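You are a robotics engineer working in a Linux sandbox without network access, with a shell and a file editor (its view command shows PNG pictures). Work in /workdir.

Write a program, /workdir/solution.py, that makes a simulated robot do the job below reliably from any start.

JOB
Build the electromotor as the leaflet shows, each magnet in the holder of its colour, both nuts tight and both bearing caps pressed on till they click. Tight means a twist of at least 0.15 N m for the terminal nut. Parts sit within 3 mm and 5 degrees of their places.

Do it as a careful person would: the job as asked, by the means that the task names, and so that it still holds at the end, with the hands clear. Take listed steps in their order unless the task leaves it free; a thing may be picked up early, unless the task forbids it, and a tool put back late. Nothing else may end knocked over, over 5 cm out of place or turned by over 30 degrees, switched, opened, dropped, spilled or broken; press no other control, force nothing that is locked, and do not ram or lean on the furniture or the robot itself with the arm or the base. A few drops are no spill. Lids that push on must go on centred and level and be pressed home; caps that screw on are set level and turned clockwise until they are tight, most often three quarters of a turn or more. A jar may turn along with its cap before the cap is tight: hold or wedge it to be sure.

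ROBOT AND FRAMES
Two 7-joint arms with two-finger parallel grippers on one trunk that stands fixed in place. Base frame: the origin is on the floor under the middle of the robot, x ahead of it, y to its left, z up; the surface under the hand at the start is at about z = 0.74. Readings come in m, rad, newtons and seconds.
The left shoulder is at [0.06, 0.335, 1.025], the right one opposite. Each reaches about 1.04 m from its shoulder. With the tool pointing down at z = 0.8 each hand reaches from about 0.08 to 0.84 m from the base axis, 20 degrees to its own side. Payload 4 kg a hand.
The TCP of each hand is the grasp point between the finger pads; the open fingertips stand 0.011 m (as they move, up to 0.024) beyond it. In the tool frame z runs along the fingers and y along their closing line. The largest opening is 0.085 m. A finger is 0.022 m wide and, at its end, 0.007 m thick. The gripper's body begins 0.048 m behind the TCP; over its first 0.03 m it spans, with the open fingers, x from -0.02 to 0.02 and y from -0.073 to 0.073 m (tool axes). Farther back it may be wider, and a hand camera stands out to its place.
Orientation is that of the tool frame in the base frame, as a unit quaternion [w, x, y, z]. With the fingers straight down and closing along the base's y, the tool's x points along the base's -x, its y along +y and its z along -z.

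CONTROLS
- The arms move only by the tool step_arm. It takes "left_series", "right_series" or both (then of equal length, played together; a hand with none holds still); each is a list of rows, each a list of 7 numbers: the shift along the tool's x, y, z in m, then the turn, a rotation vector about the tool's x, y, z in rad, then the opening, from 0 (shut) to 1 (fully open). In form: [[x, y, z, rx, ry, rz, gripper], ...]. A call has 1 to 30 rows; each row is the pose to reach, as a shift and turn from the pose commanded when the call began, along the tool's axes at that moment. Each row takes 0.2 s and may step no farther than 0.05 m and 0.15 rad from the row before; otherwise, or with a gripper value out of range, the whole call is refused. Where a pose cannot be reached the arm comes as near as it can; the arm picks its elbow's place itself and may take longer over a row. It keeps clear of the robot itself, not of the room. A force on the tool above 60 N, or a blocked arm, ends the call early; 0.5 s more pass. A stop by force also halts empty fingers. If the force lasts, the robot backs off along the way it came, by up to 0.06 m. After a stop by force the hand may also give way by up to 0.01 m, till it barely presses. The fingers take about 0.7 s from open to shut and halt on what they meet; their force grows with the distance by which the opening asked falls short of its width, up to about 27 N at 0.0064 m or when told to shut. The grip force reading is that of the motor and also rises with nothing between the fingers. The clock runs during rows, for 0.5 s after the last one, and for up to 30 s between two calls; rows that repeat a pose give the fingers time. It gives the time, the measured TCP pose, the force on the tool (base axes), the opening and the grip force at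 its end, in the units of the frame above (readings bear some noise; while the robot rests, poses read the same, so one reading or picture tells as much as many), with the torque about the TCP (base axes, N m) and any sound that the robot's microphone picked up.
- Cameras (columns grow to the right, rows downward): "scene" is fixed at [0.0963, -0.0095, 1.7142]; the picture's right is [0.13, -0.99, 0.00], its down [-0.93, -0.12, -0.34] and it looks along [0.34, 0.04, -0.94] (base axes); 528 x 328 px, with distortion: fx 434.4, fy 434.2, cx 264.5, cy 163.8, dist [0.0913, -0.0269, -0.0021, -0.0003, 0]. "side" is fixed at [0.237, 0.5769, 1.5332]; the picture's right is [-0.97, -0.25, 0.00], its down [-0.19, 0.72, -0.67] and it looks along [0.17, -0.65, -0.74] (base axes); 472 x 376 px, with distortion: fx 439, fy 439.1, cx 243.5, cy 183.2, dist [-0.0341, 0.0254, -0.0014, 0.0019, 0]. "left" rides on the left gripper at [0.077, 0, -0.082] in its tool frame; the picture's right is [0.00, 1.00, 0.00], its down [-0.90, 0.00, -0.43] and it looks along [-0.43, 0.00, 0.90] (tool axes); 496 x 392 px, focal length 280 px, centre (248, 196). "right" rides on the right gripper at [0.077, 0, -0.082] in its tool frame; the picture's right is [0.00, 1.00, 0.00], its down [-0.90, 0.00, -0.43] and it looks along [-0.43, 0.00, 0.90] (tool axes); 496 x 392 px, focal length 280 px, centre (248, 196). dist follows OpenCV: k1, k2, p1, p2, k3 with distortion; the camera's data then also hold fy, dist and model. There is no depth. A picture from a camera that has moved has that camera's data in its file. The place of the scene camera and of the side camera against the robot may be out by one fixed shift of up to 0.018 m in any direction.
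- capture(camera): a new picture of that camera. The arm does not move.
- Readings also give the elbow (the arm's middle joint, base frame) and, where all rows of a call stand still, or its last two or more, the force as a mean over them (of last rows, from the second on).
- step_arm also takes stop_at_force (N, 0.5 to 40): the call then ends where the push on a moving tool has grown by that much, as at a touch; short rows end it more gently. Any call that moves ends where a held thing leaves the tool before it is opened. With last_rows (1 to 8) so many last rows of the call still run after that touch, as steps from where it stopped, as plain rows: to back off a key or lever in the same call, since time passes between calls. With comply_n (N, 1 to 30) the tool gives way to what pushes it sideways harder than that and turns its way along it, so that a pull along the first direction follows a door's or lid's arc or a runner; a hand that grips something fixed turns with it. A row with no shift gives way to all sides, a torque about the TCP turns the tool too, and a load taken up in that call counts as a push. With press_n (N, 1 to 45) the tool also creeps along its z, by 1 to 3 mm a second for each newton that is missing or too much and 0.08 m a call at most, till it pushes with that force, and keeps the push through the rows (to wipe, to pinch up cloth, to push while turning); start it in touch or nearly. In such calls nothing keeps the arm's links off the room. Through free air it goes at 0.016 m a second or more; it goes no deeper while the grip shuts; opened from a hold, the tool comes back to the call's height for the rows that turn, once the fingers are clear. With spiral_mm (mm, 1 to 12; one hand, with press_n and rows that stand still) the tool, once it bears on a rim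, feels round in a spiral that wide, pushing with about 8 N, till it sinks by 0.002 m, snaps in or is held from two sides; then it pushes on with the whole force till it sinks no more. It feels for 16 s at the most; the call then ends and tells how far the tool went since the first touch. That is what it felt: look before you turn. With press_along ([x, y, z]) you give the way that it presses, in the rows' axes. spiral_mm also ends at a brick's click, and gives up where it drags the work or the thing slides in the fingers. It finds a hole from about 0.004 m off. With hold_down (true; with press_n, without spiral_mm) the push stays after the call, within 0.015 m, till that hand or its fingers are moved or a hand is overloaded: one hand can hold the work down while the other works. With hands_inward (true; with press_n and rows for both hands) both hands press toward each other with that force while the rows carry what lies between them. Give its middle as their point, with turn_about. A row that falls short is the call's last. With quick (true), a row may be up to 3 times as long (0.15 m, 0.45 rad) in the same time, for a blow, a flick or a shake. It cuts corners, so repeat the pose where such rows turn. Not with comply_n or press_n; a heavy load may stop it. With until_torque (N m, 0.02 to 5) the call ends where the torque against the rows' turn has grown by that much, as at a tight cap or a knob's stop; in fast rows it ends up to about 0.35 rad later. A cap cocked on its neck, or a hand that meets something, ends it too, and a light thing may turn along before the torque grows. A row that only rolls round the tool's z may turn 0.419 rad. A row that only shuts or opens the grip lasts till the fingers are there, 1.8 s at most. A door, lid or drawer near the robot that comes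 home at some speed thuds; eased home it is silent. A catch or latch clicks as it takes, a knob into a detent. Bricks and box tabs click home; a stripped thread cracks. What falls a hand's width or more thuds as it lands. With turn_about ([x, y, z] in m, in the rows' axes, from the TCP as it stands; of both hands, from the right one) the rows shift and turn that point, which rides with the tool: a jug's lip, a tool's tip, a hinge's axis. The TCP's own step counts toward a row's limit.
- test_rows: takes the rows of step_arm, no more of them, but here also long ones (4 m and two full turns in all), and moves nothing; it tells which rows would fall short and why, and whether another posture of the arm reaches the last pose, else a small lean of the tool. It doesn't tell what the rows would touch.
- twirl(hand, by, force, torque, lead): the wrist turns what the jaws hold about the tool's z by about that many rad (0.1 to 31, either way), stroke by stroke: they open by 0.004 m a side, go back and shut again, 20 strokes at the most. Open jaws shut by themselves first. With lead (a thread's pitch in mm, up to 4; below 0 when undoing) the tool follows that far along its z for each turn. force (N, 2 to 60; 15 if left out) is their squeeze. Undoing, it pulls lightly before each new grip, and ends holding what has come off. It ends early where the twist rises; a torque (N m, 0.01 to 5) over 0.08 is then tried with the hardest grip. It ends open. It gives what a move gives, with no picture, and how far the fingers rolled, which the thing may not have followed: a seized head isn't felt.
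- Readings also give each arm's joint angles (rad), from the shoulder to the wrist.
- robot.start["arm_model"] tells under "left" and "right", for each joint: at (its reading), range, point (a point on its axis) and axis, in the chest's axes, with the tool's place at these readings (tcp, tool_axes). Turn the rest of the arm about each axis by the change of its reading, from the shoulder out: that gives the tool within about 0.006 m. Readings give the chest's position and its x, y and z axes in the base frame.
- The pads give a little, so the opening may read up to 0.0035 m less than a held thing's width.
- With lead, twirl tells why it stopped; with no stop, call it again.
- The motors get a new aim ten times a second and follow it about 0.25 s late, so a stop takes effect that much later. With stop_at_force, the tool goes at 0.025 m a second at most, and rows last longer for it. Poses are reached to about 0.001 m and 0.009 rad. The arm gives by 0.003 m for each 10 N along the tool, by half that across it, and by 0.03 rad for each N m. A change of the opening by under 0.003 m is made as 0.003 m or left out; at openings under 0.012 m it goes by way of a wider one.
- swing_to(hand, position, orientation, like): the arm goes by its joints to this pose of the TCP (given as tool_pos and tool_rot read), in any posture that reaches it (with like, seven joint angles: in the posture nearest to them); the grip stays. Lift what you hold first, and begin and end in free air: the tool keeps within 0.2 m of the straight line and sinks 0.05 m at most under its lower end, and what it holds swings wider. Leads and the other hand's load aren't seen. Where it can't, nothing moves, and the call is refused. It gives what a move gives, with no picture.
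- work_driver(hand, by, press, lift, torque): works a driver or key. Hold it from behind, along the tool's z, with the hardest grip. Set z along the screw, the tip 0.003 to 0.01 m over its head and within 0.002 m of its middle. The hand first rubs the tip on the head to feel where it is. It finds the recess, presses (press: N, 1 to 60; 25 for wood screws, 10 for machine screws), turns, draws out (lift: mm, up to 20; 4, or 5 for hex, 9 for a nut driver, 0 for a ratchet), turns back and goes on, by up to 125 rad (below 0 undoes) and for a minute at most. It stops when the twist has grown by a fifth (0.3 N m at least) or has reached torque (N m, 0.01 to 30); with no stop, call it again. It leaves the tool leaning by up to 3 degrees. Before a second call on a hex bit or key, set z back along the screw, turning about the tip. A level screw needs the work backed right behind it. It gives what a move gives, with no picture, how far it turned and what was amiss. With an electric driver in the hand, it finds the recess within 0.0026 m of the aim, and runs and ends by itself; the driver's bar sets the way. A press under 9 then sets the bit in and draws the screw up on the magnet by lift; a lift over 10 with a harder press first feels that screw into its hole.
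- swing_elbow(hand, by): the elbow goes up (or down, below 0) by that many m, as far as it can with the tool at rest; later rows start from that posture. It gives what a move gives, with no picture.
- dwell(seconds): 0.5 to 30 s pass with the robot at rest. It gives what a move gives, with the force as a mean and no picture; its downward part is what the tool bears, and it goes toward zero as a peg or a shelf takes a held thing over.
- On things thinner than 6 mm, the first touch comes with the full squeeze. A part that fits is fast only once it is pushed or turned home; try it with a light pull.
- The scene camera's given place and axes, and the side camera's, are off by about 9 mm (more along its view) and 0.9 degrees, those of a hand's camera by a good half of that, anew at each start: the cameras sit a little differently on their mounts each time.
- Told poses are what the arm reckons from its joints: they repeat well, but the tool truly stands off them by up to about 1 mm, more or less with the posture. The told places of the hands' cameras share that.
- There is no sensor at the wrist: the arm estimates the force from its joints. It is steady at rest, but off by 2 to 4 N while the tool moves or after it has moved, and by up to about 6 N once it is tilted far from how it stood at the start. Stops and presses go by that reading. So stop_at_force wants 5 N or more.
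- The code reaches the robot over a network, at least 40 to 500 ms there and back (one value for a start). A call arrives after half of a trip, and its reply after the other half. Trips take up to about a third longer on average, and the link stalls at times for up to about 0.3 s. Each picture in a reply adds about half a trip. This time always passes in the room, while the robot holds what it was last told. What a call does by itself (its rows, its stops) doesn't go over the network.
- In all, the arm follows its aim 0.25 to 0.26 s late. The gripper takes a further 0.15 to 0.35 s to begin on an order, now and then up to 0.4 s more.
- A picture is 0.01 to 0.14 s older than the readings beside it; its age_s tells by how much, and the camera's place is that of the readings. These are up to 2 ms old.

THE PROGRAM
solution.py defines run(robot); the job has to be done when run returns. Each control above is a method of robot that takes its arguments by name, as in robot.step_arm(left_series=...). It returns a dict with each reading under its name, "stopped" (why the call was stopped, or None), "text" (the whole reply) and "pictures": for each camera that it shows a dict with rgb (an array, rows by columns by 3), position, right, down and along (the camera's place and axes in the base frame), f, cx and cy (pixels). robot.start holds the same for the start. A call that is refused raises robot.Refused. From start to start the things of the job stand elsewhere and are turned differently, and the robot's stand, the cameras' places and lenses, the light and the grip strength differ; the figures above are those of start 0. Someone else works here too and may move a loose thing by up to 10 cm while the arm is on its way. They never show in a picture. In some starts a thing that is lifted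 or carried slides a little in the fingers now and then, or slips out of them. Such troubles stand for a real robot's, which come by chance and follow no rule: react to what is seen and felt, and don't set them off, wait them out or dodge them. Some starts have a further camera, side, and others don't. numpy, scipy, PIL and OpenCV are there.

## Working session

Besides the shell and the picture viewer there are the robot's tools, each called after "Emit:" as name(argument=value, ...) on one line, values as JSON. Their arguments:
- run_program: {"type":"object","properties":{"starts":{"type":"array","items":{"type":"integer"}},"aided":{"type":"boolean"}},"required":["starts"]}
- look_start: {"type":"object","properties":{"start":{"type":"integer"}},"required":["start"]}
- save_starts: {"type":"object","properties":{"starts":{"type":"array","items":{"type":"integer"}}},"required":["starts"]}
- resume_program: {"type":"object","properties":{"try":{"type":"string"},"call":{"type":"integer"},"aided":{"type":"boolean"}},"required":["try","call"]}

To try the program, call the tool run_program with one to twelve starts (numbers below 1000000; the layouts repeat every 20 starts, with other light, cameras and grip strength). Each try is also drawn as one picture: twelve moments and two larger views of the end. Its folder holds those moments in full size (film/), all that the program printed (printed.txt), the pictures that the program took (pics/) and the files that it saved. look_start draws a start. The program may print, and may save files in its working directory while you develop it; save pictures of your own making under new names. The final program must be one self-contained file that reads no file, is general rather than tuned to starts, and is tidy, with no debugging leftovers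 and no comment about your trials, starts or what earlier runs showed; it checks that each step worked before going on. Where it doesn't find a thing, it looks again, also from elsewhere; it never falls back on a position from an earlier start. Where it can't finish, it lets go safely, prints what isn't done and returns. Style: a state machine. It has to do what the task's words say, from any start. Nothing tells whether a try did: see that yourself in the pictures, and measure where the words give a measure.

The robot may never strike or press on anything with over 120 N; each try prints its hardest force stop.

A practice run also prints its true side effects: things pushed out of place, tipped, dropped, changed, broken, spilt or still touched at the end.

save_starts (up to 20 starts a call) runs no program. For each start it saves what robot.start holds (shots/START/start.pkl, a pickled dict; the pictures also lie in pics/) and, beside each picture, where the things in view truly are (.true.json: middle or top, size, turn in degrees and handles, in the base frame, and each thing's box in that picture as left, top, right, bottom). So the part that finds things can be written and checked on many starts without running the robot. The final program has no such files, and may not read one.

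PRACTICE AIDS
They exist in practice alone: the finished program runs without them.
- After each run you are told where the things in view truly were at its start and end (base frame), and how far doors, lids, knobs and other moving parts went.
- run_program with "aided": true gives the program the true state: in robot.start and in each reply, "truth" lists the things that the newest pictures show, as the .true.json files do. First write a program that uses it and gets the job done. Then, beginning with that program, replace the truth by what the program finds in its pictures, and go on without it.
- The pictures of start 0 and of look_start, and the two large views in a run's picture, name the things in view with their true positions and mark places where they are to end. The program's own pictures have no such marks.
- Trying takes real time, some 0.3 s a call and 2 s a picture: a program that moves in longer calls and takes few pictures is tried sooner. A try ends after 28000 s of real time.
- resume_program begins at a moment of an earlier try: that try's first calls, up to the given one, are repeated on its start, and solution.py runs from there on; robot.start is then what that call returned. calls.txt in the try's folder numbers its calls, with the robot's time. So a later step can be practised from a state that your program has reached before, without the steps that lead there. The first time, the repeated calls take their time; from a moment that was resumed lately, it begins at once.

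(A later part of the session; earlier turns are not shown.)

```bash
cd /workdir && ls && wc -l p1_core.py p2_kit.py p3_hand.py p4_see.py p4_turn.py p5_job.py && cat build.sh && cat devrun.py && cat x4.py
```

```text
an.py
an2.py
ba0.py
build.sh
c1.py
cases.py
colours.pkl
crop.py
dev.py
devlog.py
devrun.py
dump.py
e1.py
e2.py
e3.py
e4.py
e5.py
e6.py
e7.py
e8.py
e_common.py
ed.py
g1.pkl
g1.py
g2.py
g3.py
g4.py
g5.py
g6.py
g7.py
g8.py
lg.sh
lib.py
lib0.py
log.txt
mkres.py
mont.py
mount0.pkl
mounts.pkl
p1_core.py
p1_core.v2.bak
p2_kit.py
p2_kit.v2.bak
p3_hand.py
p3_hand.v2.bak
p4_see.py
p4_see.v2.bak
p4_turn.py
p5_job.py
p5_job.v1.bak
p5_job.v2.bak
p5_job.v3.bak
p5_job.v4.bak
pics
runs
shots
solution.py
start0
sv.py
sv2.py
t1.py
t10.py
t11.py
t12.py
t13.py
t14.py
t15.py
t16.py
t17.py
t18.py
t19.py
t2.py
t20.py
t21.py
t22.py
t23.py
t24.py
t25.py
t26.py
t3.py
t4.py
t5.py
t6.py
t7.py
t8.py
t9.py
v
x1.py
x2.py
x3.py
x4.py
z.py
  354 p1_core.py
  135 p2_kit.py
  196 p3_hand.py
  415 p4_see.py
   49 p4_turn.py
  585 p5_job.py
 1734 total
cat p1_core.py p2_kit.py p3_hand.py p4_*.py p5_*.py 2>/dev/null > lib.py
cat lib.py "$@" > solution.py

# ======== dev only
import pickle, sys, time, traceback
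np.set_printoptions(precision=2, suppress=True, linewidth=200)
U = np.array([1e3, 1e3, 1e3, 57.3, 57.3, 57.3])
SHOTS = []; STATES = {}; LOG = open('log.txt', 'w'); _print = print
def log(*a): _print(*a, file=LOG, flush=True)
def print(*a, **k):
    log(*a)
    if not str(a[0]).startswith(QUIET): _print(*a)
T0 = time.time(); LIMIT = 1200; QUIET = ('placed', ' ')
class Guard(BaseException): pass
class Spy:
    def __init__(s, robot):
        s._r = robot; s.start = robot.start; s.Refused = robot.Refused; s.n = 0; s.last = robot.start; s.t = robot.start.get('t', 0)
    def __getattr__(s, name):
        f = getattr(s._r, name)
        def call(**kw):
            if time.time() - T0 > LIMIT or s.n > LIMIT: raise Guard()
            r = f(**kw); s.n += 1
            if name == 'test_rows':
                log(f'   [{s.n} test]', r['text'][:110]); return r
            s.last = r; s.t = r.get('t', s.t)
            extra = [l for l in r['text'].split('\n') if not l.startswith(('t:', 'left_', 'right_', 'chest', 'left joints', 'right joints'))]
            extra = [l for l in extra if not l.startswith('stops so far')]
            if name != 'capture' and (extra or r.get('stopped')):
                log(f'   [{s.n} {name} t={s.t}]', ' | '.join(extra)[:300])
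            return r
        return call
_look = Hand.look
def look(self):
    p = _look(self); r = self.reply
    SHOTS.append(dict(n=self.robot.n, side=self.side, data=self.robot.last['pictures'][self.side], reply={k: v for k, v in r.items() if k not in ('pictures', 'truth', 'arm_model')}, mount=self.mount, truth=self.robot.last.get('truth'), job=snapshot()))
    log(f'   [{self.robot.n} shot {len(SHOTS)-1}]')
    return p
Hand.look = look
_refine = refine
def refine(pictures, shape, place, spread, others=(), reaches=(4, 3, 2, 1.5), slide=0, axes=None):
    out = _refine(pictures, shape, place, spread, others, reaches, slide, axes)
    who = sys._getframe(1).f_code.co_name
    if who == 'sits': print('placed', JOB.kind.name if JOB.todo else 'end', unpack(inv(place) @ out[0]) * U, round(out[1], 2))
    elif who not in ('match_blob', 'find_base', 'follow', '<listcomp>', 'find', 'solve'):
        log(f'     refine {who} {"base" if shape is BASE else "part"} moved', unpack(inv(place) @ out[0]) * U, round(out[1], 2))
    return out
_find = Imprint.find
def find(self, picture, held, others):
    out = _find(self, picture, held, others)
    log('     in hand', (carry(out[0], self.middle) - carry(held, self.middle)) * 1e3, unpack(out[0] @ inv(held))[3:] / DEG, round(out[1], 2))
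    return out
Imprint.find = find
_press = Hand.press
def press(self, force, rows=8, **o):
    r = _press(self, force, rows, **o)
    if JOB.held is not None and JOB.seat is not None: log(f'     press {force} {o}', unpack(inv(JOB.base @ JOB.seat) @ self.pose @ JOB.held) * U, 'F', self.force, 'open', self.opening)
    return r
Hand.press = press
_note = Job.note_parts
def note_parts(self, picture):
    seen = _note(self, picture)
    log('     seen', '; '.join(f'{p.kind.name[-6:]} t{tilt_of(p.place)/DEG:.0f} {(carry(inv(self.base), p.middle)*1e3).round().astype(int).tolist()} {yaw_of(p.place)/DEG:.0f} s{p.score:.2f}' for p in seen))
    return seen
Job.note_parts = note_parts
_fih = Job.find_in_hand
def find_in_hand(self, picture):
    old = self.held; ok = _fih(self, picture)
    if self.held is not old: print('slid', (unpack(self.held @ inv(old)) * U).round(1))
    return ok
Job.find_in_hand = find_in_hand
_solve = solve
def solve(pictures, kind, spot, base, known, seat):
    p = _solve(pictures, kind, spot, base, known, seat)
    log('     solved', (carry(inv(base), p.middle) / MM).round(), 'from', (carry(inv(base), spot) / MM).round(), f'tilt {tilt_of(p.place)/DEG:.0f} s{p.score:.2f}')
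    return p
_pinch = Job.plan_pinch
def plan_pinch(self):
    t = time.time(); ok = _pinch(self)
    if ok:
        T = self.part.place @ self.hold; w = ways_down(self.kind, self.hold, self.width)[0][1]
        log(f'     pinch width {self.width} tilt {tilt_of(T)/DEG:.0f} cam {T[2,0]:.2f} side {T[2,1]:.2f} put up {w[2,2]:.0f} tilt {tilt_of(w @ self.hold)/DEG:.0f} {time.time()-t:.1f}s')
    return ok
Job.plan_pinch = plan_pinch
def enc(v):
    if isinstance(v, Kind): return ('K', KINDS.index(v))
    if isinstance(v, Shape): return ('S', [k.stand for k in KINDS].index(v))
    if isinstance(v, Part): return ('P', id(v), KINDS.index(v.kind), v.place, v.score)
    if isinstance(v, Hand): return ('H', v.side)
    if isinstance(v, list): return ('L', [enc(x) for x in v])
    if isinstance(v, tuple): return ('T', [enc(x) for x in v])
    if isinstance(v, Picture): return ('V', None)
    if isinstance(v, Imprint): return ('I', vars(v))
    return ('V', v)
def dec(e, job, memo):
    k = e[0]
    if k == 'K': return KINDS[e[1]]
    if k == 'S': return KINDS[e[1]].stand
    if k == 'P': return memo.setdefault(e[1], Part(KINDS[e[2]], *e[3:]))
    if k == 'I':
        o = Imprint.__new__(Imprint); vars(o).update(e[1]); return o
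    if k == 'H': return job.hands[e[1] == 'right']
    if k == 'L': return [dec(x, job, memo) for x in e[1]]
    if k == 'T': return tuple(dec(x, job, memo) for x in e[1])
    return e[1]
def snapshot():
    return dict(job={k: enc(v) for k, v in vars(JOB).items() if k not in ('robot', 'hands', 'pictures', 'sounds', 'chance') and not callable(v)},
                hands=[dict(mount=h.mount, asked=h.asked, offsets=list(h.offsets)) for h in JOB.hands])
def restore(job, snap):
    memo = {}
    for k, e in snap['job'].items(): setattr(job, k, dec(e, job, memo))
    for h, d in zip(job.hands, snap['hands']): vars(h).update(d)
def traced(name):
    f = getattr(Job, name)
    def state(self):
        STATES[self.robot.n] = (name, snapshot())
        h = self.hand
        log(f'{name} call {self.robot.n} t={self.robot.t} {self.todo[0][0].name if self.todo else ""} {h.side}',
            '' if self.base is None else (unpack(inv(self.base) @ h.pose) * U).round(1), f'open {h.opening:.1f} wrist {h.wrist/DEG:.0f}')
        if HOOK: 
            other = HOOK(self, name)
            if other: return other
        return f(self)
    state.__name__ = name
    setattr(Job, name, state)
for _n in 'locate calibrate choose search approach grasp align insert screw tighten click release recover inspect finish examine set_down'.split():
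    if hasattr(Job, _n): traced(_n)
HOOK = None; RESUME = None
def run(robot):
    global JOB
    t0 = time.time()
    try:
        JOB = Job(Spy(robot))
        if RESUME:
            name, snap = pickle.loads(RESUME); restore(JOB, snap); JOB.locate = getattr(JOB, name)
        JOB.run()
    except (Exception, Guard): print(traceback.format_exc())
    _print('robot time', JOB.robot.t, 'real', round(time.time() - t0), 'calls', JOB.robot.n)
    pickle.dump(SHOTS, open('shots.pkl', 'wb')); pickle.dump(STATES, open('states.pkl', 'wb'))

# injected drops
LIMIT = 2400; QUIET = ('placed', ' ', 'trouble', 'slid', 'DROP'); RNG = None; DROPPED = set(); CHANCE = 0.5; ONLY = None; SEED = 0
def truth_of(job):
    word = {'red magnet': 'red mag', 'blue magnet': 'blue mag'}.get(job.kind.name, job.kind.name)
    return [((carry(inv(job.base), np.array(t['centre'])) / MM).round().astype(int).tolist(), t.get('tilt')) for t in job.robot.last.get('truth') or [] if word in t['name']]
def hook(job, name):
    global RNG
    if RNG is None: RNG = np.random.default_rng(SEED + int(abs(job.robot.start['pictures']['scene']['position'][0]) * 1e6 + job.robot.start['pictures']['scene']['rgb'].sum()) % 100000)
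    if name != 'align' or len(job.todo) in DROPPED or job.held is None: return None
    DROPPED.add(len(job.todo))
    if RNG.random() > CHANCE or ONLY and job.kind not in ONLY: return None
    hand = job.hand
    a = job.raised(hand.pose); c = at(z=job.kind.lead + 10) @ job.base @ job.seat @ inv(job.held); b = job.raised(c)
    u = RNG.random(); f = RNG.uniform(0.15, 1)
    def mix(p, q): 
        T = pose(rz=f * hand.turn_to(q)) @ p; T[:3, 3] = p[:3, 3] + f * (q[:3, 3] - p[:3, 3]); return T
    if u < 0.4: where = 'lift'; hand.travel(mix(hand.pose, a))
    elif u < 0.85: where = 'transit'; hand.travel(a); hand.travel(mix(a, b))
    else: where = 'seat'; hand.travel(a); hand.travel(b); hand.travel(mix(b, c))
    print('DROP', job.kind.name, where, round(f, 2), (carry(inv(job.base), carry(hand.pose @ job.held, job.kind.shape.middle)) / MM).round())
    kick = pose(rx=RNG.uniform(-.06, .06), ry=RNG.uniform(-.12, .12))
    hand.play([kick] * 3, [job.width + 12] * 3)
    hand.shift(z=25); hand.grip(0)
    raise Trouble('injected drop')
HOOK = hook
_look2 = Hand.look
def look(self):
    p = _look2(self)
    if JOB.base is not None and JOB.todo and JOB.tries and JOB.held is None: log('     truth', truth_of(JOB))
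    return p
Hand.look = look
```

```bash
cd /workdir && cat p5_job.py
```

```text
# ---------------------------------------------------------------- the job

TABLE_Z = 0.74
HOVER, HEADROOM = 88.0, 12.0
LOOKOUTS = (25, 270, 220, 180), (10, 60, 190, 180), (-20, 130, 200, 90), (-60, 250, 260, 230)
PITCH, NUT_RISE, STROKE = 0.8, 5.6, 200.0
MOST_TRIES, MOST_SEARCHES, MOST_TWISTS, MOST_STATES = 12, 6, 6, 400


class Job:
    """The state machine: each state is a method that returns the next one."""

    def __init__(self, robot):
        self.robot, self.sounds, self.chance = robot, [], np.random.default_rng(0)
        self.hands = Hand(robot, "left", self.sounds), Hand(robot, "right", self.sounds)
        self.hand = self.hands[0]
        self.base = None
        self.todo, self.done = list(STEPS), []
        self.loose, self.layout, self.stands, self.blanks = [], [], [], []
        self.part = self.hold = self.width = self.seat = self.held = self.imprint = None
        self.pictures = []
        self.tries = self.searches = self.twists = self.turns = self.mishaps = 0

    def run(self):
        state = self.locate
        for _ in range(MOST_STATES):
            try:
                state = state()
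            except (Trouble, self.robot.Refused) as trouble:
                print("trouble:", trouble)
                self.tries += 1
                state = self.recover
            if state is None or self.tries > MOST_TRIES:
                break
        self.finish()

    # ------------------------------------------------------------ what is known

    @property
    def kind(self):
        return self.todo[0][0]

    def fitted(self):
        return [(kind.shape, self.base @ seat) for kind, seat in self.done]

    def others(self):
        """The stands, and all parts but the one that is being fetched."""
        return [*self.fitted(), *self.stands, *(part.solid for part in self.loose if part is not self.part)]

    def obstacles(self):
        return [(BASE, self.base), (PLATE, self.base), (LEAFLET, self.base), *self.others()]

    def note_parts(self, picture):
        """Brings the list of loose parts up to date with a picture; returns those that it shows."""
        kinds = [kind for kind in KINDS if any(kind is step[0] for step in self.todo)]
        seen = find_parts(picture, kinds, self.base, [*self.fitted(), *self.stands])
        hidden, unseen = silhouette(picture, picture.fingers), []
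        for old in self.loose:
            rivals = [new for new in seen if apart(old.middle, new.middle) < 15]
            pixels = picture.project(carry(inv(picture.camera) @ old.place, old.kind.shape.cloud))
            if picture.inside(pixels).all() and hidden[tuple(pixels.astype(int).T[::-1])].mean() < 0.1:
                again = follow(picture, old, [(BASE, self.base), *self.fitted()])
                if again and all(again.score > rival.score for rival in rivals):
                    seen = [new for new in seen if new not in rivals] + [again]
            elif not rivals:
                unseen.append(old)
        self.loose = without_doubles(seen + unseen)
        return [part for part in seen if part in self.loose]

    def looked_in_vain(self, point):
        return any(apart(point, blank) < 20 for blank in self.blanks)

    def on_offer(self):
        """The loose parts of the kind that the step needs."""
        return [part for part in self.loose if part.kind is self.kind and not self.looked_in_vain(part.middle)]

    def one_is_missing(self):
        return len(self.on_offer()) < sum(kind is self.kind for kind, _ in self.todo)

    def as_laid_out(self, part):
        return not self.tries and part.upright and any(apart(part.middle, middle) < 8 for middle in self.layout)

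    def off_seat(self, place):
        return self.kind.off(self.base @ self.todo[0][1], place)

    def sits(self, kind, seat, pictures, spread):
        """Whether pictures show a part in its seat."""
        others = [(other.shape, self.base @ place) for other, place in self.done if place is not seat]
        place, support = refine(pictures, kind.shape, self.base @ seat, spread, [(BASE, self.base), *others])
        sideways, height, turn = kind.off(self.base @ seat, place)
        return support > 0.45 and math.hypot(sideways, height) < 2.8 and turn < 4.5

    def height(self):
        """How far the held part stands above its seat, in mm."""
        return self.off_seat(self.hand.pose @ self.held)[1]

    def clicked(self):
        return any("snap" in sound or "click" in sound for sound in self.sounds)

    def is_fast(self):
        """Whether the held part is already joined to the motor, so that it must not be lifted."""
        sideways, height, _ = self.off_seat(self.hand.pose @ self.held)
        return sideways < 4 and height < NUT_RISE + 2 and (self.kind is NUT or self.kind is CAP and self.clicked())

    # ------------------------------------------------------------ moving about

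    def lookout(self, hand, x, y, z, yaw):
        return self.base @ at(x, hand.sign * y, z, hand.sign * yaw)

    def raised(self, T):
        """A pose of the hand, lifted till it and its load clear everything, leaning or upright."""
        things = [*hand_at(T, self.hand.opening), *hand_at(straight(T), self.hand.opening)]
        if self.held is not None:
            things += [(self.kind.shape, U @ self.held) for U in (T, straight(T))]
        standing = [(BRUSH.shape, self.base), *self.fitted(), *(part.solid for part in self.loose)]
        top = heights(standing).max() + HEADROOM * (1 + math.sin(tilt_of(T))) * MM
        return pose(z=max(0, top - heights(things).min())) @ T

    def pass_through(self, *stages):
        for stage in stages:
            if not self.hand.near(stage, 3, 1.5):
                self.hand.travel(stage)

    def rise(self):
        """Straight up to where nothing is in the way, and then upright."""
        over = self.raised(self.hand.pose)
        self.pass_through(over, straight(over) if tilt_of(over) > 10 * DEG else over)

    def fly(self, *goals):
        """Up, across, and gently down through the goals."""
        self.rise()
        over = self.raised(goals[0])
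        self.pass_through(straight(over) if tilt_of(over) > 10 * DEG else over, over)
        if not self.hand.near(goals[-1], 4, 2):
            self.hand.feel_to(*goals)

    def view(self, goal):
        """A picture from this pose, with the fingers out of the way."""
        self.rise()
        self.hand.asked = FULL_OPENING
        self.fly(goal)
        return self.hand.look()

    def look_round(self, spot, radius):
        """Pictures of a spot from three sides, with the wrist in mid range at the last."""
        x, y, z = carry(inv(self.base), spot) / MM
        over = self.base @ at(min(x, LEAFLET_X - 50), y, z + 80 + 0.7 * radius / MM)
        middle = (self.hand.bearing(over) - yaw_of(over)) / DEG + 180
        side = 1 if self.hand.turn_to(over @ at(yaw=middle)) < 0 else -1
        return [self.view(self.raised(over @ at(yaw=middle + turn))) for turn in (115 * side, -115 * side, 0)]

    def park(self):
        self.rise()
        self.hand.asked = FULL_OPENING
        self.fly(self.lookout(self.hand, *LOOKOUTS[0]))

    def use(self, hand):
        """Works on with this hand; the other one waits at its first lookout."""
        if hand is not self.hand:
            self.park()
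            self.hand = hand

    def let_go(self):
        hand = self.hand
        if hand.holds_something():
            hand.grip(min(hand.opening + 8, FULL_OPENING))
        self.held = None

    # ------------------------------------------------------------ states: getting ready

    def locate(self):
        """Finds the base in the first pictures, or from other places over the table."""
        for spot in [None, *itertools.product((450, 330), (130, 330))]:
            for hand in self.hands:
                if spot:
                    hand.travel(at(spot[0], hand.sign * spot[1], 1080, 90 * hand.sign))
                picture = hand.look()
                if not spot:
                    hand.mount = mount_from_fingers(picture)
                    picture.camera = picture.hand @ hand.mount
                if self.base is None:
                    self.base = find_base(picture, TABLE_Z + BOARD_THICKNESS * MM)
            if self.base is not None:
                return self.calibrate
        print("the motor base is nowhere to be seen")
        return None

    def calibrate(self):
        """Learns how each camera sits on its hand, and looks over both halves of the board."""
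        for hand in self.hands:
            goal = self.lookout(hand, *LOOKOUTS[0])
            hand.travel(pose(z=max(0, hand.pose[2, 3] - goal[2, 3])) @ goal)
        for hand in self.hands[::-1]:
            self.hand = hand
            pictures = [self.view(self.lookout(hand, 0, 0, height, yaw) @ at(77 - 0.36 * (height + 57)))
                        for yaw, height in ((180, 190), (180, 105), (90, 105), (90, 190))]
            hand.mount, self.base = mount_from_base(pictures, self.base)
            self.note_parts(self.view(self.lookout(hand, *LOOKOUTS[0])))
        upright = [part for part in self.loose if part.upright]
        self.layout = [part.middle for part in upright]
        self.stands = [(part.kind.stand, part.place) for part in upright if part.kind.stand]
        return self.choose

    # ------------------------------------------------------------ states: fetching a part

    def choose(self):
        """Picks the part for the next step that lies nearest to the base, and a hand for it."""
        if not self.todo:
            return self.inspect
        self.part, self.pictures = None, []
        if self.one_is_missing() and self.searches < MOST_SEARCHES:
            return self.search
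        if not self.on_offer():
            print("no " + self.kind.name + " is to be found")
            return None
        self.part = min(self.on_offer(), key=lambda part: (part.score < 0.5, apart(part.middle, self.base[:3, 3])))
        across = carry(inv(self.base), self.part.middle)[1] / MM
        if abs(across) > 40:
            self.use(self.hands[0 if across > 0 else 1])
        return self.approach if self.as_laid_out(self.part) else self.examine

    def search(self):
        """Looks over the board from one place after another, till the missing part or a trace of it shows."""
        self.searches += 1
        x, y, _ = carry(inv(self.base), self.hand.pose[:3, 3]) / MM
        views = [(self.hand, np.clip(x, -20, 25), self.hand.sign * y, 200, 180)]
        views += [(hand, *view) for hand in sorted(self.hands, key=lambda h: h is not self.hand) for view in LOOKOUTS]
        clues, radius = [], self.kind.shape.radius + 8 * MM
        for hand, *view in views:
            self.use(hand)
            picture = self.view(self.lookout(hand, *view))
            self.note_parts(picture)
            if not self.one_is_missing():
                return self.choose
            clues += [clue for clue in find_clues(picture, self.kind, self.base, self.others())
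                      if not self.looked_in_vain(clue[1])]
            if clues and likeliest(clues, radius)[0] > 1.5:
                break
        if clues:
            self.loose.append(Part(self.kind, pose(*likeliest(clues, radius)[1] - self.kind.shape.middle), 0))
        return self.choose

    def whim(self):
        """A random merit that grows with the failed tries, so that the same plan isn't made over and over."""
        return self.chance.uniform(0, max(self.tries - 3, 0))

    def plan_hold(self):
        """Chooses the hold from above and the way round that leave most room, here and at the seat."""
        hand, kind, obstacles = self.hand, self.kind, self.obstacles()

        def room(T, opening):
            return room_for(T, opening, obstacles, 5) - hand.strain(T) ** 2 - 20 * (hand.strain(T) > 0.94)

        options = []
        for rank, (tips, width) in enumerate(kind.holds):
            for turn in range(0, 360, min(kind.twin, 180)):
                hold = tips @ at(0, 0, tip_depth(width), turn)
                seats = [self.todo[0][1] @ at(yaw=yaw) for yaw in range(0, 360, kind.twin)]
                there, seat = max(((room(self.base @ seat @ hold, width + 7), seat) for seat in seats), key=first)
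                for slack in 16, 8:
                    here = room(self.part.place @ hold, width + slack)
                    if min(here, there) > -0.5:
                        options.append((here + there + slack / 8 - rank / 2 + self.whim(), hold, width, seat, width + slack))
        if options:
            _, self.hold, self.width, self.seat, hand.asked = max(options, key=first)
        return bool(options)

    def plan_pinch(self):
        """Chooses the grip that has room, is in reach, and lets the part be put down nearest to upright."""
        hand, obstacles = self.hand, self.obstacles()
        ground = [(BOARD, self.base), (TABLE, self.base), (PLATE, self.base)]

        def in_sight(T):
            eye, middle = (T @ hand.mount)[:3, 3], self.part.middle[None]
            return not any(shape.hides(carry(inv(U), eye), carry(inv(U), middle), 0) for shape, U in self.others())

        options = []
        for merit, hold, width in pinches(self.part):
            T = self.part.place @ hold
            if hand.strain(T) < 0.92 and room_for(T, width, ground, 1) > 0.8 and in_sight(T):
                room = 3.0
                for distance in 0, 8, 18, 32:
                    if room > -1:
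                        room = room_for(backed_off(T, distance), width + SLACK, [self.part.solid, *obstacles], room)
                if room > -1:
                    options.append((merit + room - 15 * (room < 0.5) - hand.strain(T) ** 2 + self.whim(), hold, width))
        out_of_reach = []
        for _, hold, width in sorted(options, key=first, reverse=True):
            if len(out_of_reach) < 30 and not any(np.allclose(hold[:3, :3], turn) for turn in out_of_reach):
                if hand.reaches(self.part.place @ hold):
                    self.hold, self.width, self.seat, hand.asked = hold, width, None, width + SLACK
                    return True
                out_of_reach.append(hold[:3, :3])
        return False

    def approach(self):
        """Hovers over a part that stood as it was laid out, and sees that it still does."""
        hand = self.hand
        for _ in range(3):
            self.rise()
            if not self.plan_hold():
                break
            goal = self.part.place @ self.hold
            goal[2, 3] = self.base[2, 3] + (HOVER + tip_depth(self.width)) * MM
            if self.pictures and hand.near(goal, 8, 20):
                return self.grasp
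            self.fly(goal)
            self.pictures = [hand.look()]
            there = [part for part in self.note_parts(self.pictures[0])
                     if part.kind is self.kind and apart(part.middle, self.part.middle) < 12]
            if not there:
                self.loose = [part for part in self.loose if part is not self.part]
                return self.choose
            self.part = there[0]
            if not self.as_laid_out(self.part):
                break
        return self.examine

    def examine(self):
        """Learns just how a part lies that was moved or has fallen, and how it can be taken."""
        spot = self.part.middle
        self.pictures = self.look_round(spot, self.kind.shape.radius)
        self.note_parts(self.pictures[-1])
        mates = [part.middle for part in self.loose if part.kind is self.kind and apart(part.middle, spot) < 40]
        middle = min(mates, key=lambda mate: apart(mate, spot), default=spot)
        self.loose = [part for part in self.loose if part.kind is not self.kind and part.score > 0.55
                      or min(apart(part.middle, spot), apart(part.middle, middle)) > 15]
        part = solve(self.pictures, self.kind, middle, self.base, self.others(), self.base @ self.todo[0][1])
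        if part.score < 0.45:
            self.blanks.append(spot)
            return self.choose
        self.part = part
        self.loose = [part, *(other for other in self.loose if not other.overlaps(part))]
        if part.upright and self.plan_hold() or self.plan_pinch():
            return self.grasp
        raise Trouble("the fingers can't get at the " + self.kind.name)

    def grasp(self):
        """Lowers the open fingers round the part, looks once more, and shuts them."""
        hand, shape, place = self.hand, self.kind.shape, self.part.place
        around = [(BASE, self.base), *self.others()]
        self.fly(backed_off(place @ self.hold, 25), place @ self.hold)
        self.pictures.append(hand.look())
        place, _ = refine(self.pictures, shape, place, (2, 2, 2, 0, 0, 3), around, (6, 4, 3, 2, 1.5))
        if refine(self.pictures[-1:], shape, place, (1, 1, 1, 1, 1, 2), around)[1] < 0.35:
            raise Trouble("the " + self.kind.name + " is not between the fingers")
        if self.kind is NUT and self.part.upright:
            place = place @ pose(rz=yaw_of(self.part.place) - yaw_of(place))
        if not hand.near(place @ self.hold, 1.5, 1.5):
            hand.feel_to(place @ self.hold)
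        hand.grip(0)
        if abs(hand.opening - self.width) > 3:
            raise Trouble("the fingers did not get hold of the " + self.kind.name)
        picture = hand.look()
        place, _ = refine([picture], shape, place, (1, 1, 0, 0, 0, 2), around)
        self.held = inv(picture.hand) @ place
        stand = [(self.kind.stand, place)] if self.kind.stand and self.part.upright else []
        self.imprint = Imprint(picture, shape, place, around + stand)
        self.loose.remove(self.part)
        self.blanks, self.searches, self.mishaps = [], 0, 0
        if self.seat is None:
            return self.set_down
        sideways, height, turn = self.off_seat(place)
        if sideways < 3 and height < self.kind.lead and turn < 8:
            yaw = yaw_of(inv(self.base @ self.seat) @ place)
            self.seat = self.seat @ pose(rz=yaw - wrap(yaw, self.kind.twin * DEG))
            return self.insert
        return self.align

    def check_grip(self):
        if self.hand.opening < self.width - 4:
            raise Trouble("the " + self.kind.name + " slipped out")

    def find_in_hand(self, picture):
        """Follows the held part if it has slid; tells whether it can be made out at all."""
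        held, support = self.imprint.find(picture, self.held, [(BASE, self.base), *self.fitted()])
        before, now = (picture.project(carry(inv(self.hand.mount) @ T, self.kind.shape.cloud)) for T in (self.held, held))
        if support > 0.5 and np.linalg.norm(now - before, axis=1).max() > 1.5:
            self.held = held
        return support > 0.5

    def free_place(self):
        """Where on its half of the board the hand can put the part down, upright if it can."""
        hand, shape, hold, obstacles = self.hand, self.kind.shape, inv(self.held), self.obstacles()
        for _, side in ways_down(self.kind, hold, self.width):
            options = []
            for x, y, yaw in itertools.product(range(-70, 91, 32), range(130, 251, 30), range(0, 360, 30)):
                place = self.lookout(hand, x, y, 0, yaw) @ side
                T = place @ hold
                space = clearance(shape, place, obstacles, 30)
                if space > 6 and hand.strain(T) < 0.8:
                    room = room_for(T, self.width + SLACK, obstacles, 10)
                    sideways = abs(math.sin(yaw_of(T) - hand.bearing(T)))
                    options.append((space / 5 + room / 2 - 20 * (room < 3) + 3 * sideways - hand.strain(T) ** 2, place))
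            for _, place in sorted(options, key=first, reverse=True)[:8]:
                if hand.reaches(place @ hold):
                    return place
        return self.part.place

    def set_down(self):
        """Puts the held part down on a free spot, to be taken anew."""
        hand = self.hand
        self.seat = None
        self.rise()
        self.check_grip()
        self.find_in_hand(hand.look())
        place = self.free_place()
        self.fly(at(z=12) @ place @ inv(self.held))
        self.check_grip()
        self.find_in_hand(hand.look())
        goal = place @ inv(self.held)
        hand.move(at(z=6) @ goal, at(z=-0.5) @ goal, pace=3, stop_at_force=7)
        self.let_go()
        self.loose.append(Part(self.kind, place, 0.5))
        self.tries += 1
        return self.choose

    # ------------------------------------------------------------ states: fitting it

    def find_base_again(self, picture, part_place):
        others = [(self.kind.shape, part_place), *self.fitted()]
        base, support = refine([picture], BASE, self.base, (2, 2, 2, 0, 0, 1), others)
        if support < 0.5:
            base, support = refine([picture], BASE, self.base, (8, 8, 2, 0, 0, 4), others, (6, 4, 3, 2, 1.5), slide=20)
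        if support < 0.5:
            raise Trouble("can't make out the base")
        self.base = base

    def measure(self):
        """Sees where the part sits in the fingers and where the base is; returns the hand's pose for the seat."""
        self.check_grip()
        picture = self.hand.look()
        if not self.find_in_hand(picture):
            raise Trouble("can't make out the " + self.kind.name + " in the fingers")
        self.find_base_again(picture, picture.hand @ self.held)
        return self.base @ self.seat @ inv(self.held)

    def align(self):
        """Brings the part over its seat and measures both, as it may have slid in the fingers."""
        hand, over = self.hand, at(z=self.kind.lead + 10)
        self.sounds.clear()
        self.fly(over @ self.base @ self.seat @ inv(self.held))
        for _ in range(4):
            goal = over @ self.measure()
            if hand.near(goal, 3, 2):
                return self.insert
            hand.feel_to(goal)
        raise Trouble("can't line the " + self.kind.name + " up with its seat")

    def insert(self):
        """Lowers the part till it bears, and pushes it home; if it sticks, feels round for the way in."""
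        hand, kind = self.hand, self.kind
        goal = self.base @ self.seat @ inv(self.held)
        home = 2 + NUT_RISE * (kind is NUT) + 1.5 * (kind is CAP)
        hand.move(at(z=min(self.height(), kind.lead + 3)) @ goal, at(z=-3) @ goal, pace=3, stop_at_force=6)
        self.check_grip()
        hand.press(kind.push)
        if self.height() > home:
            self.measure()
            sideways, height, turn = self.off_seat(hand.pose @ self.held)
            if height > home and sideways < 2.5 and turn < 4:
                hand.press(kind.push + 4, spiral_mm=2)
        self.check_grip()
        if self.height() > home:
            raise Trouble("the " + kind.name + " does not go into its seat")
        self.turns, self.twists = min(self.height() + 2, NUT_RISE) / PITCH + 0.5, 0
        return {NUT: self.screw, CAP: self.click}.get(kind, self.release)

    def over_stud(self, yaw):
        """The hand's pose for turning the nut from straight above."""
        return self.base @ self.todo[0][1] @ at(0, 0, self.height() - self.held[2, 3] / MM, yaw)

    def screw(self):
        """Runs the nut down stroke by stroke, with a grip so light that it slips where the nut sticks."""
        hand, loose, light = self.hand, self.width + 5, self.width - 4.5
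        middle = 180 + (hand.bearing(hand.pose) - yaw_of(self.base)) / DEG

        def past_middle():
            return wrap((yaw_of(hand.pose) - yaw_of(self.base)) / DEG - middle, 360)

        def roll(by, lead):
            rows = max(math.ceil(abs(by) / 23), 1)
            return [at(0, 0, lead * by / 360 * k / rows, by * k / rows) for k in range(1, rows + 1)]

        while self.turns > 0:
            if not hand.near(self.over_stud(middle + past_middle()), 2, 2):
                hand.grip(loose + 2)
                hand.feel_to(self.over_stud(middle + past_middle()))
            if hand.asked > self.width or past_middle() < 0:
                rows = roll(STROKE / 2 - past_middle(), 0)
                hand.play([at(), *rows, rows[-1]], [loose] * (len(rows) + 1) + [light])
            if abs(hand.opening - self.width) > 3:
                raise Trouble("the nut is not on its stud")
            start = past_middle()
            hand.play(roll(-STROKE / 2 - start, PITCH), until_torque=0.5)
            self.turns -= max(start - past_middle(), 30) / 360
        return self.tighten

    def tighten(self):
        """Twists the nut to well above the torque that counts as tight."""
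        hand = self.hand
        hand.grip(self.width + 5)
        hand.travel(self.over_stud(200), pace=10)
        torque = 0.25 if self.twists < 2 else 0.19
        reply = hand.read(self.robot.twirl(hand=hand.side, by=0.8, lead=PITCH, torque=torque, force=25))
        hand.asked = hand.opening
        if "rose to the torque" in str(reply["stopped"]):
            return self.release
        self.twists, self.turns = self.twists + 1, 0.8
        if self.twists < MOST_TWISTS:
            return self.screw
        raise Trouble("the nut does not get tight")

    def click(self):
        """Presses the cap on till it clicks."""
        for force in 22, 30, 40:
            self.check_grip()
            self.hand.press(force)
            if self.clicked():
                self.hand.press(4, rows=5)
                return self.release
        raise Trouble("the cap does not click")

    def release(self):
        """Lets go, rises, and sees that the part sits in its place; in doubt, from three sides."""
        hand, (kind, seat) = self.hand, self.todo[0]
        hand.grip(max(self.width + 7, min(hand.opening, FULL_OPENING)))
        self.held = None
        hand.shift(z=45)
        picture = hand.look()
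        self.find_base_again(picture, self.base @ seat)
        if not self.sits(kind, seat, [picture], (0, 0, 3, 2, 2, 2)):
            pictures = self.look_round(carry(self.base @ seat, kind.shape.middle), kind.shape.radius)
            if not self.sits(kind, seat, pictures, (2, 2, 2, 2, 2, 2)):
                raise Trouble("the " + kind.name + " does not sit in its place")
        self.done.append(self.todo.pop(0))
        self.sounds.clear()
        self.tries = 0
        return self.choose

    # ------------------------------------------------------------ states: trouble, and the end

    def carrying(self):
        self.hand.grip(self.hand.asked)
        return self.held is not None and self.hand.holds_something() and not self.is_fast()

    def recover(self):
        """Tries once more with a part that is still held, then puts it down; else starts the step anew."""
        if self.base is None:
            return self.locate
        if not self.layout:
            return self.calibrate
        if self.carrying():
            self.mishaps += 1
            return self.align if self.seat is not None and self.mishaps < 3 else self.set_down
        self.let_go()
        self.rise()
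        return self.choose

    def inspect(self):
        """Looks at the finished motor from three sides, to see that all still sits in its place."""
        pictures = self.look_round((self.base @ at(z=40))[:3, 3], 70 * MM)
        for kind, seat in self.done:
            if not self.sits(kind, seat, pictures, (1, 1, 1, 1, 1, 1)):
                print("can't confirm that the " + kind.name + " still sits in its place")
        return None

    def finish(self):
        """Puts down what is held, clears the hand away, and tells what is left to do."""
        try:
            if self.base is not None:
                if self.carrying():
                    self.set_down()
                self.let_go()
                self.park()
        except (Trouble, self.robot.Refused) as trouble:
            print("trouble:", trouble)
        for kind, _ in self.todo:
            print("not done:", kind.name)


def run(robot):
    Job(robot).run()
```

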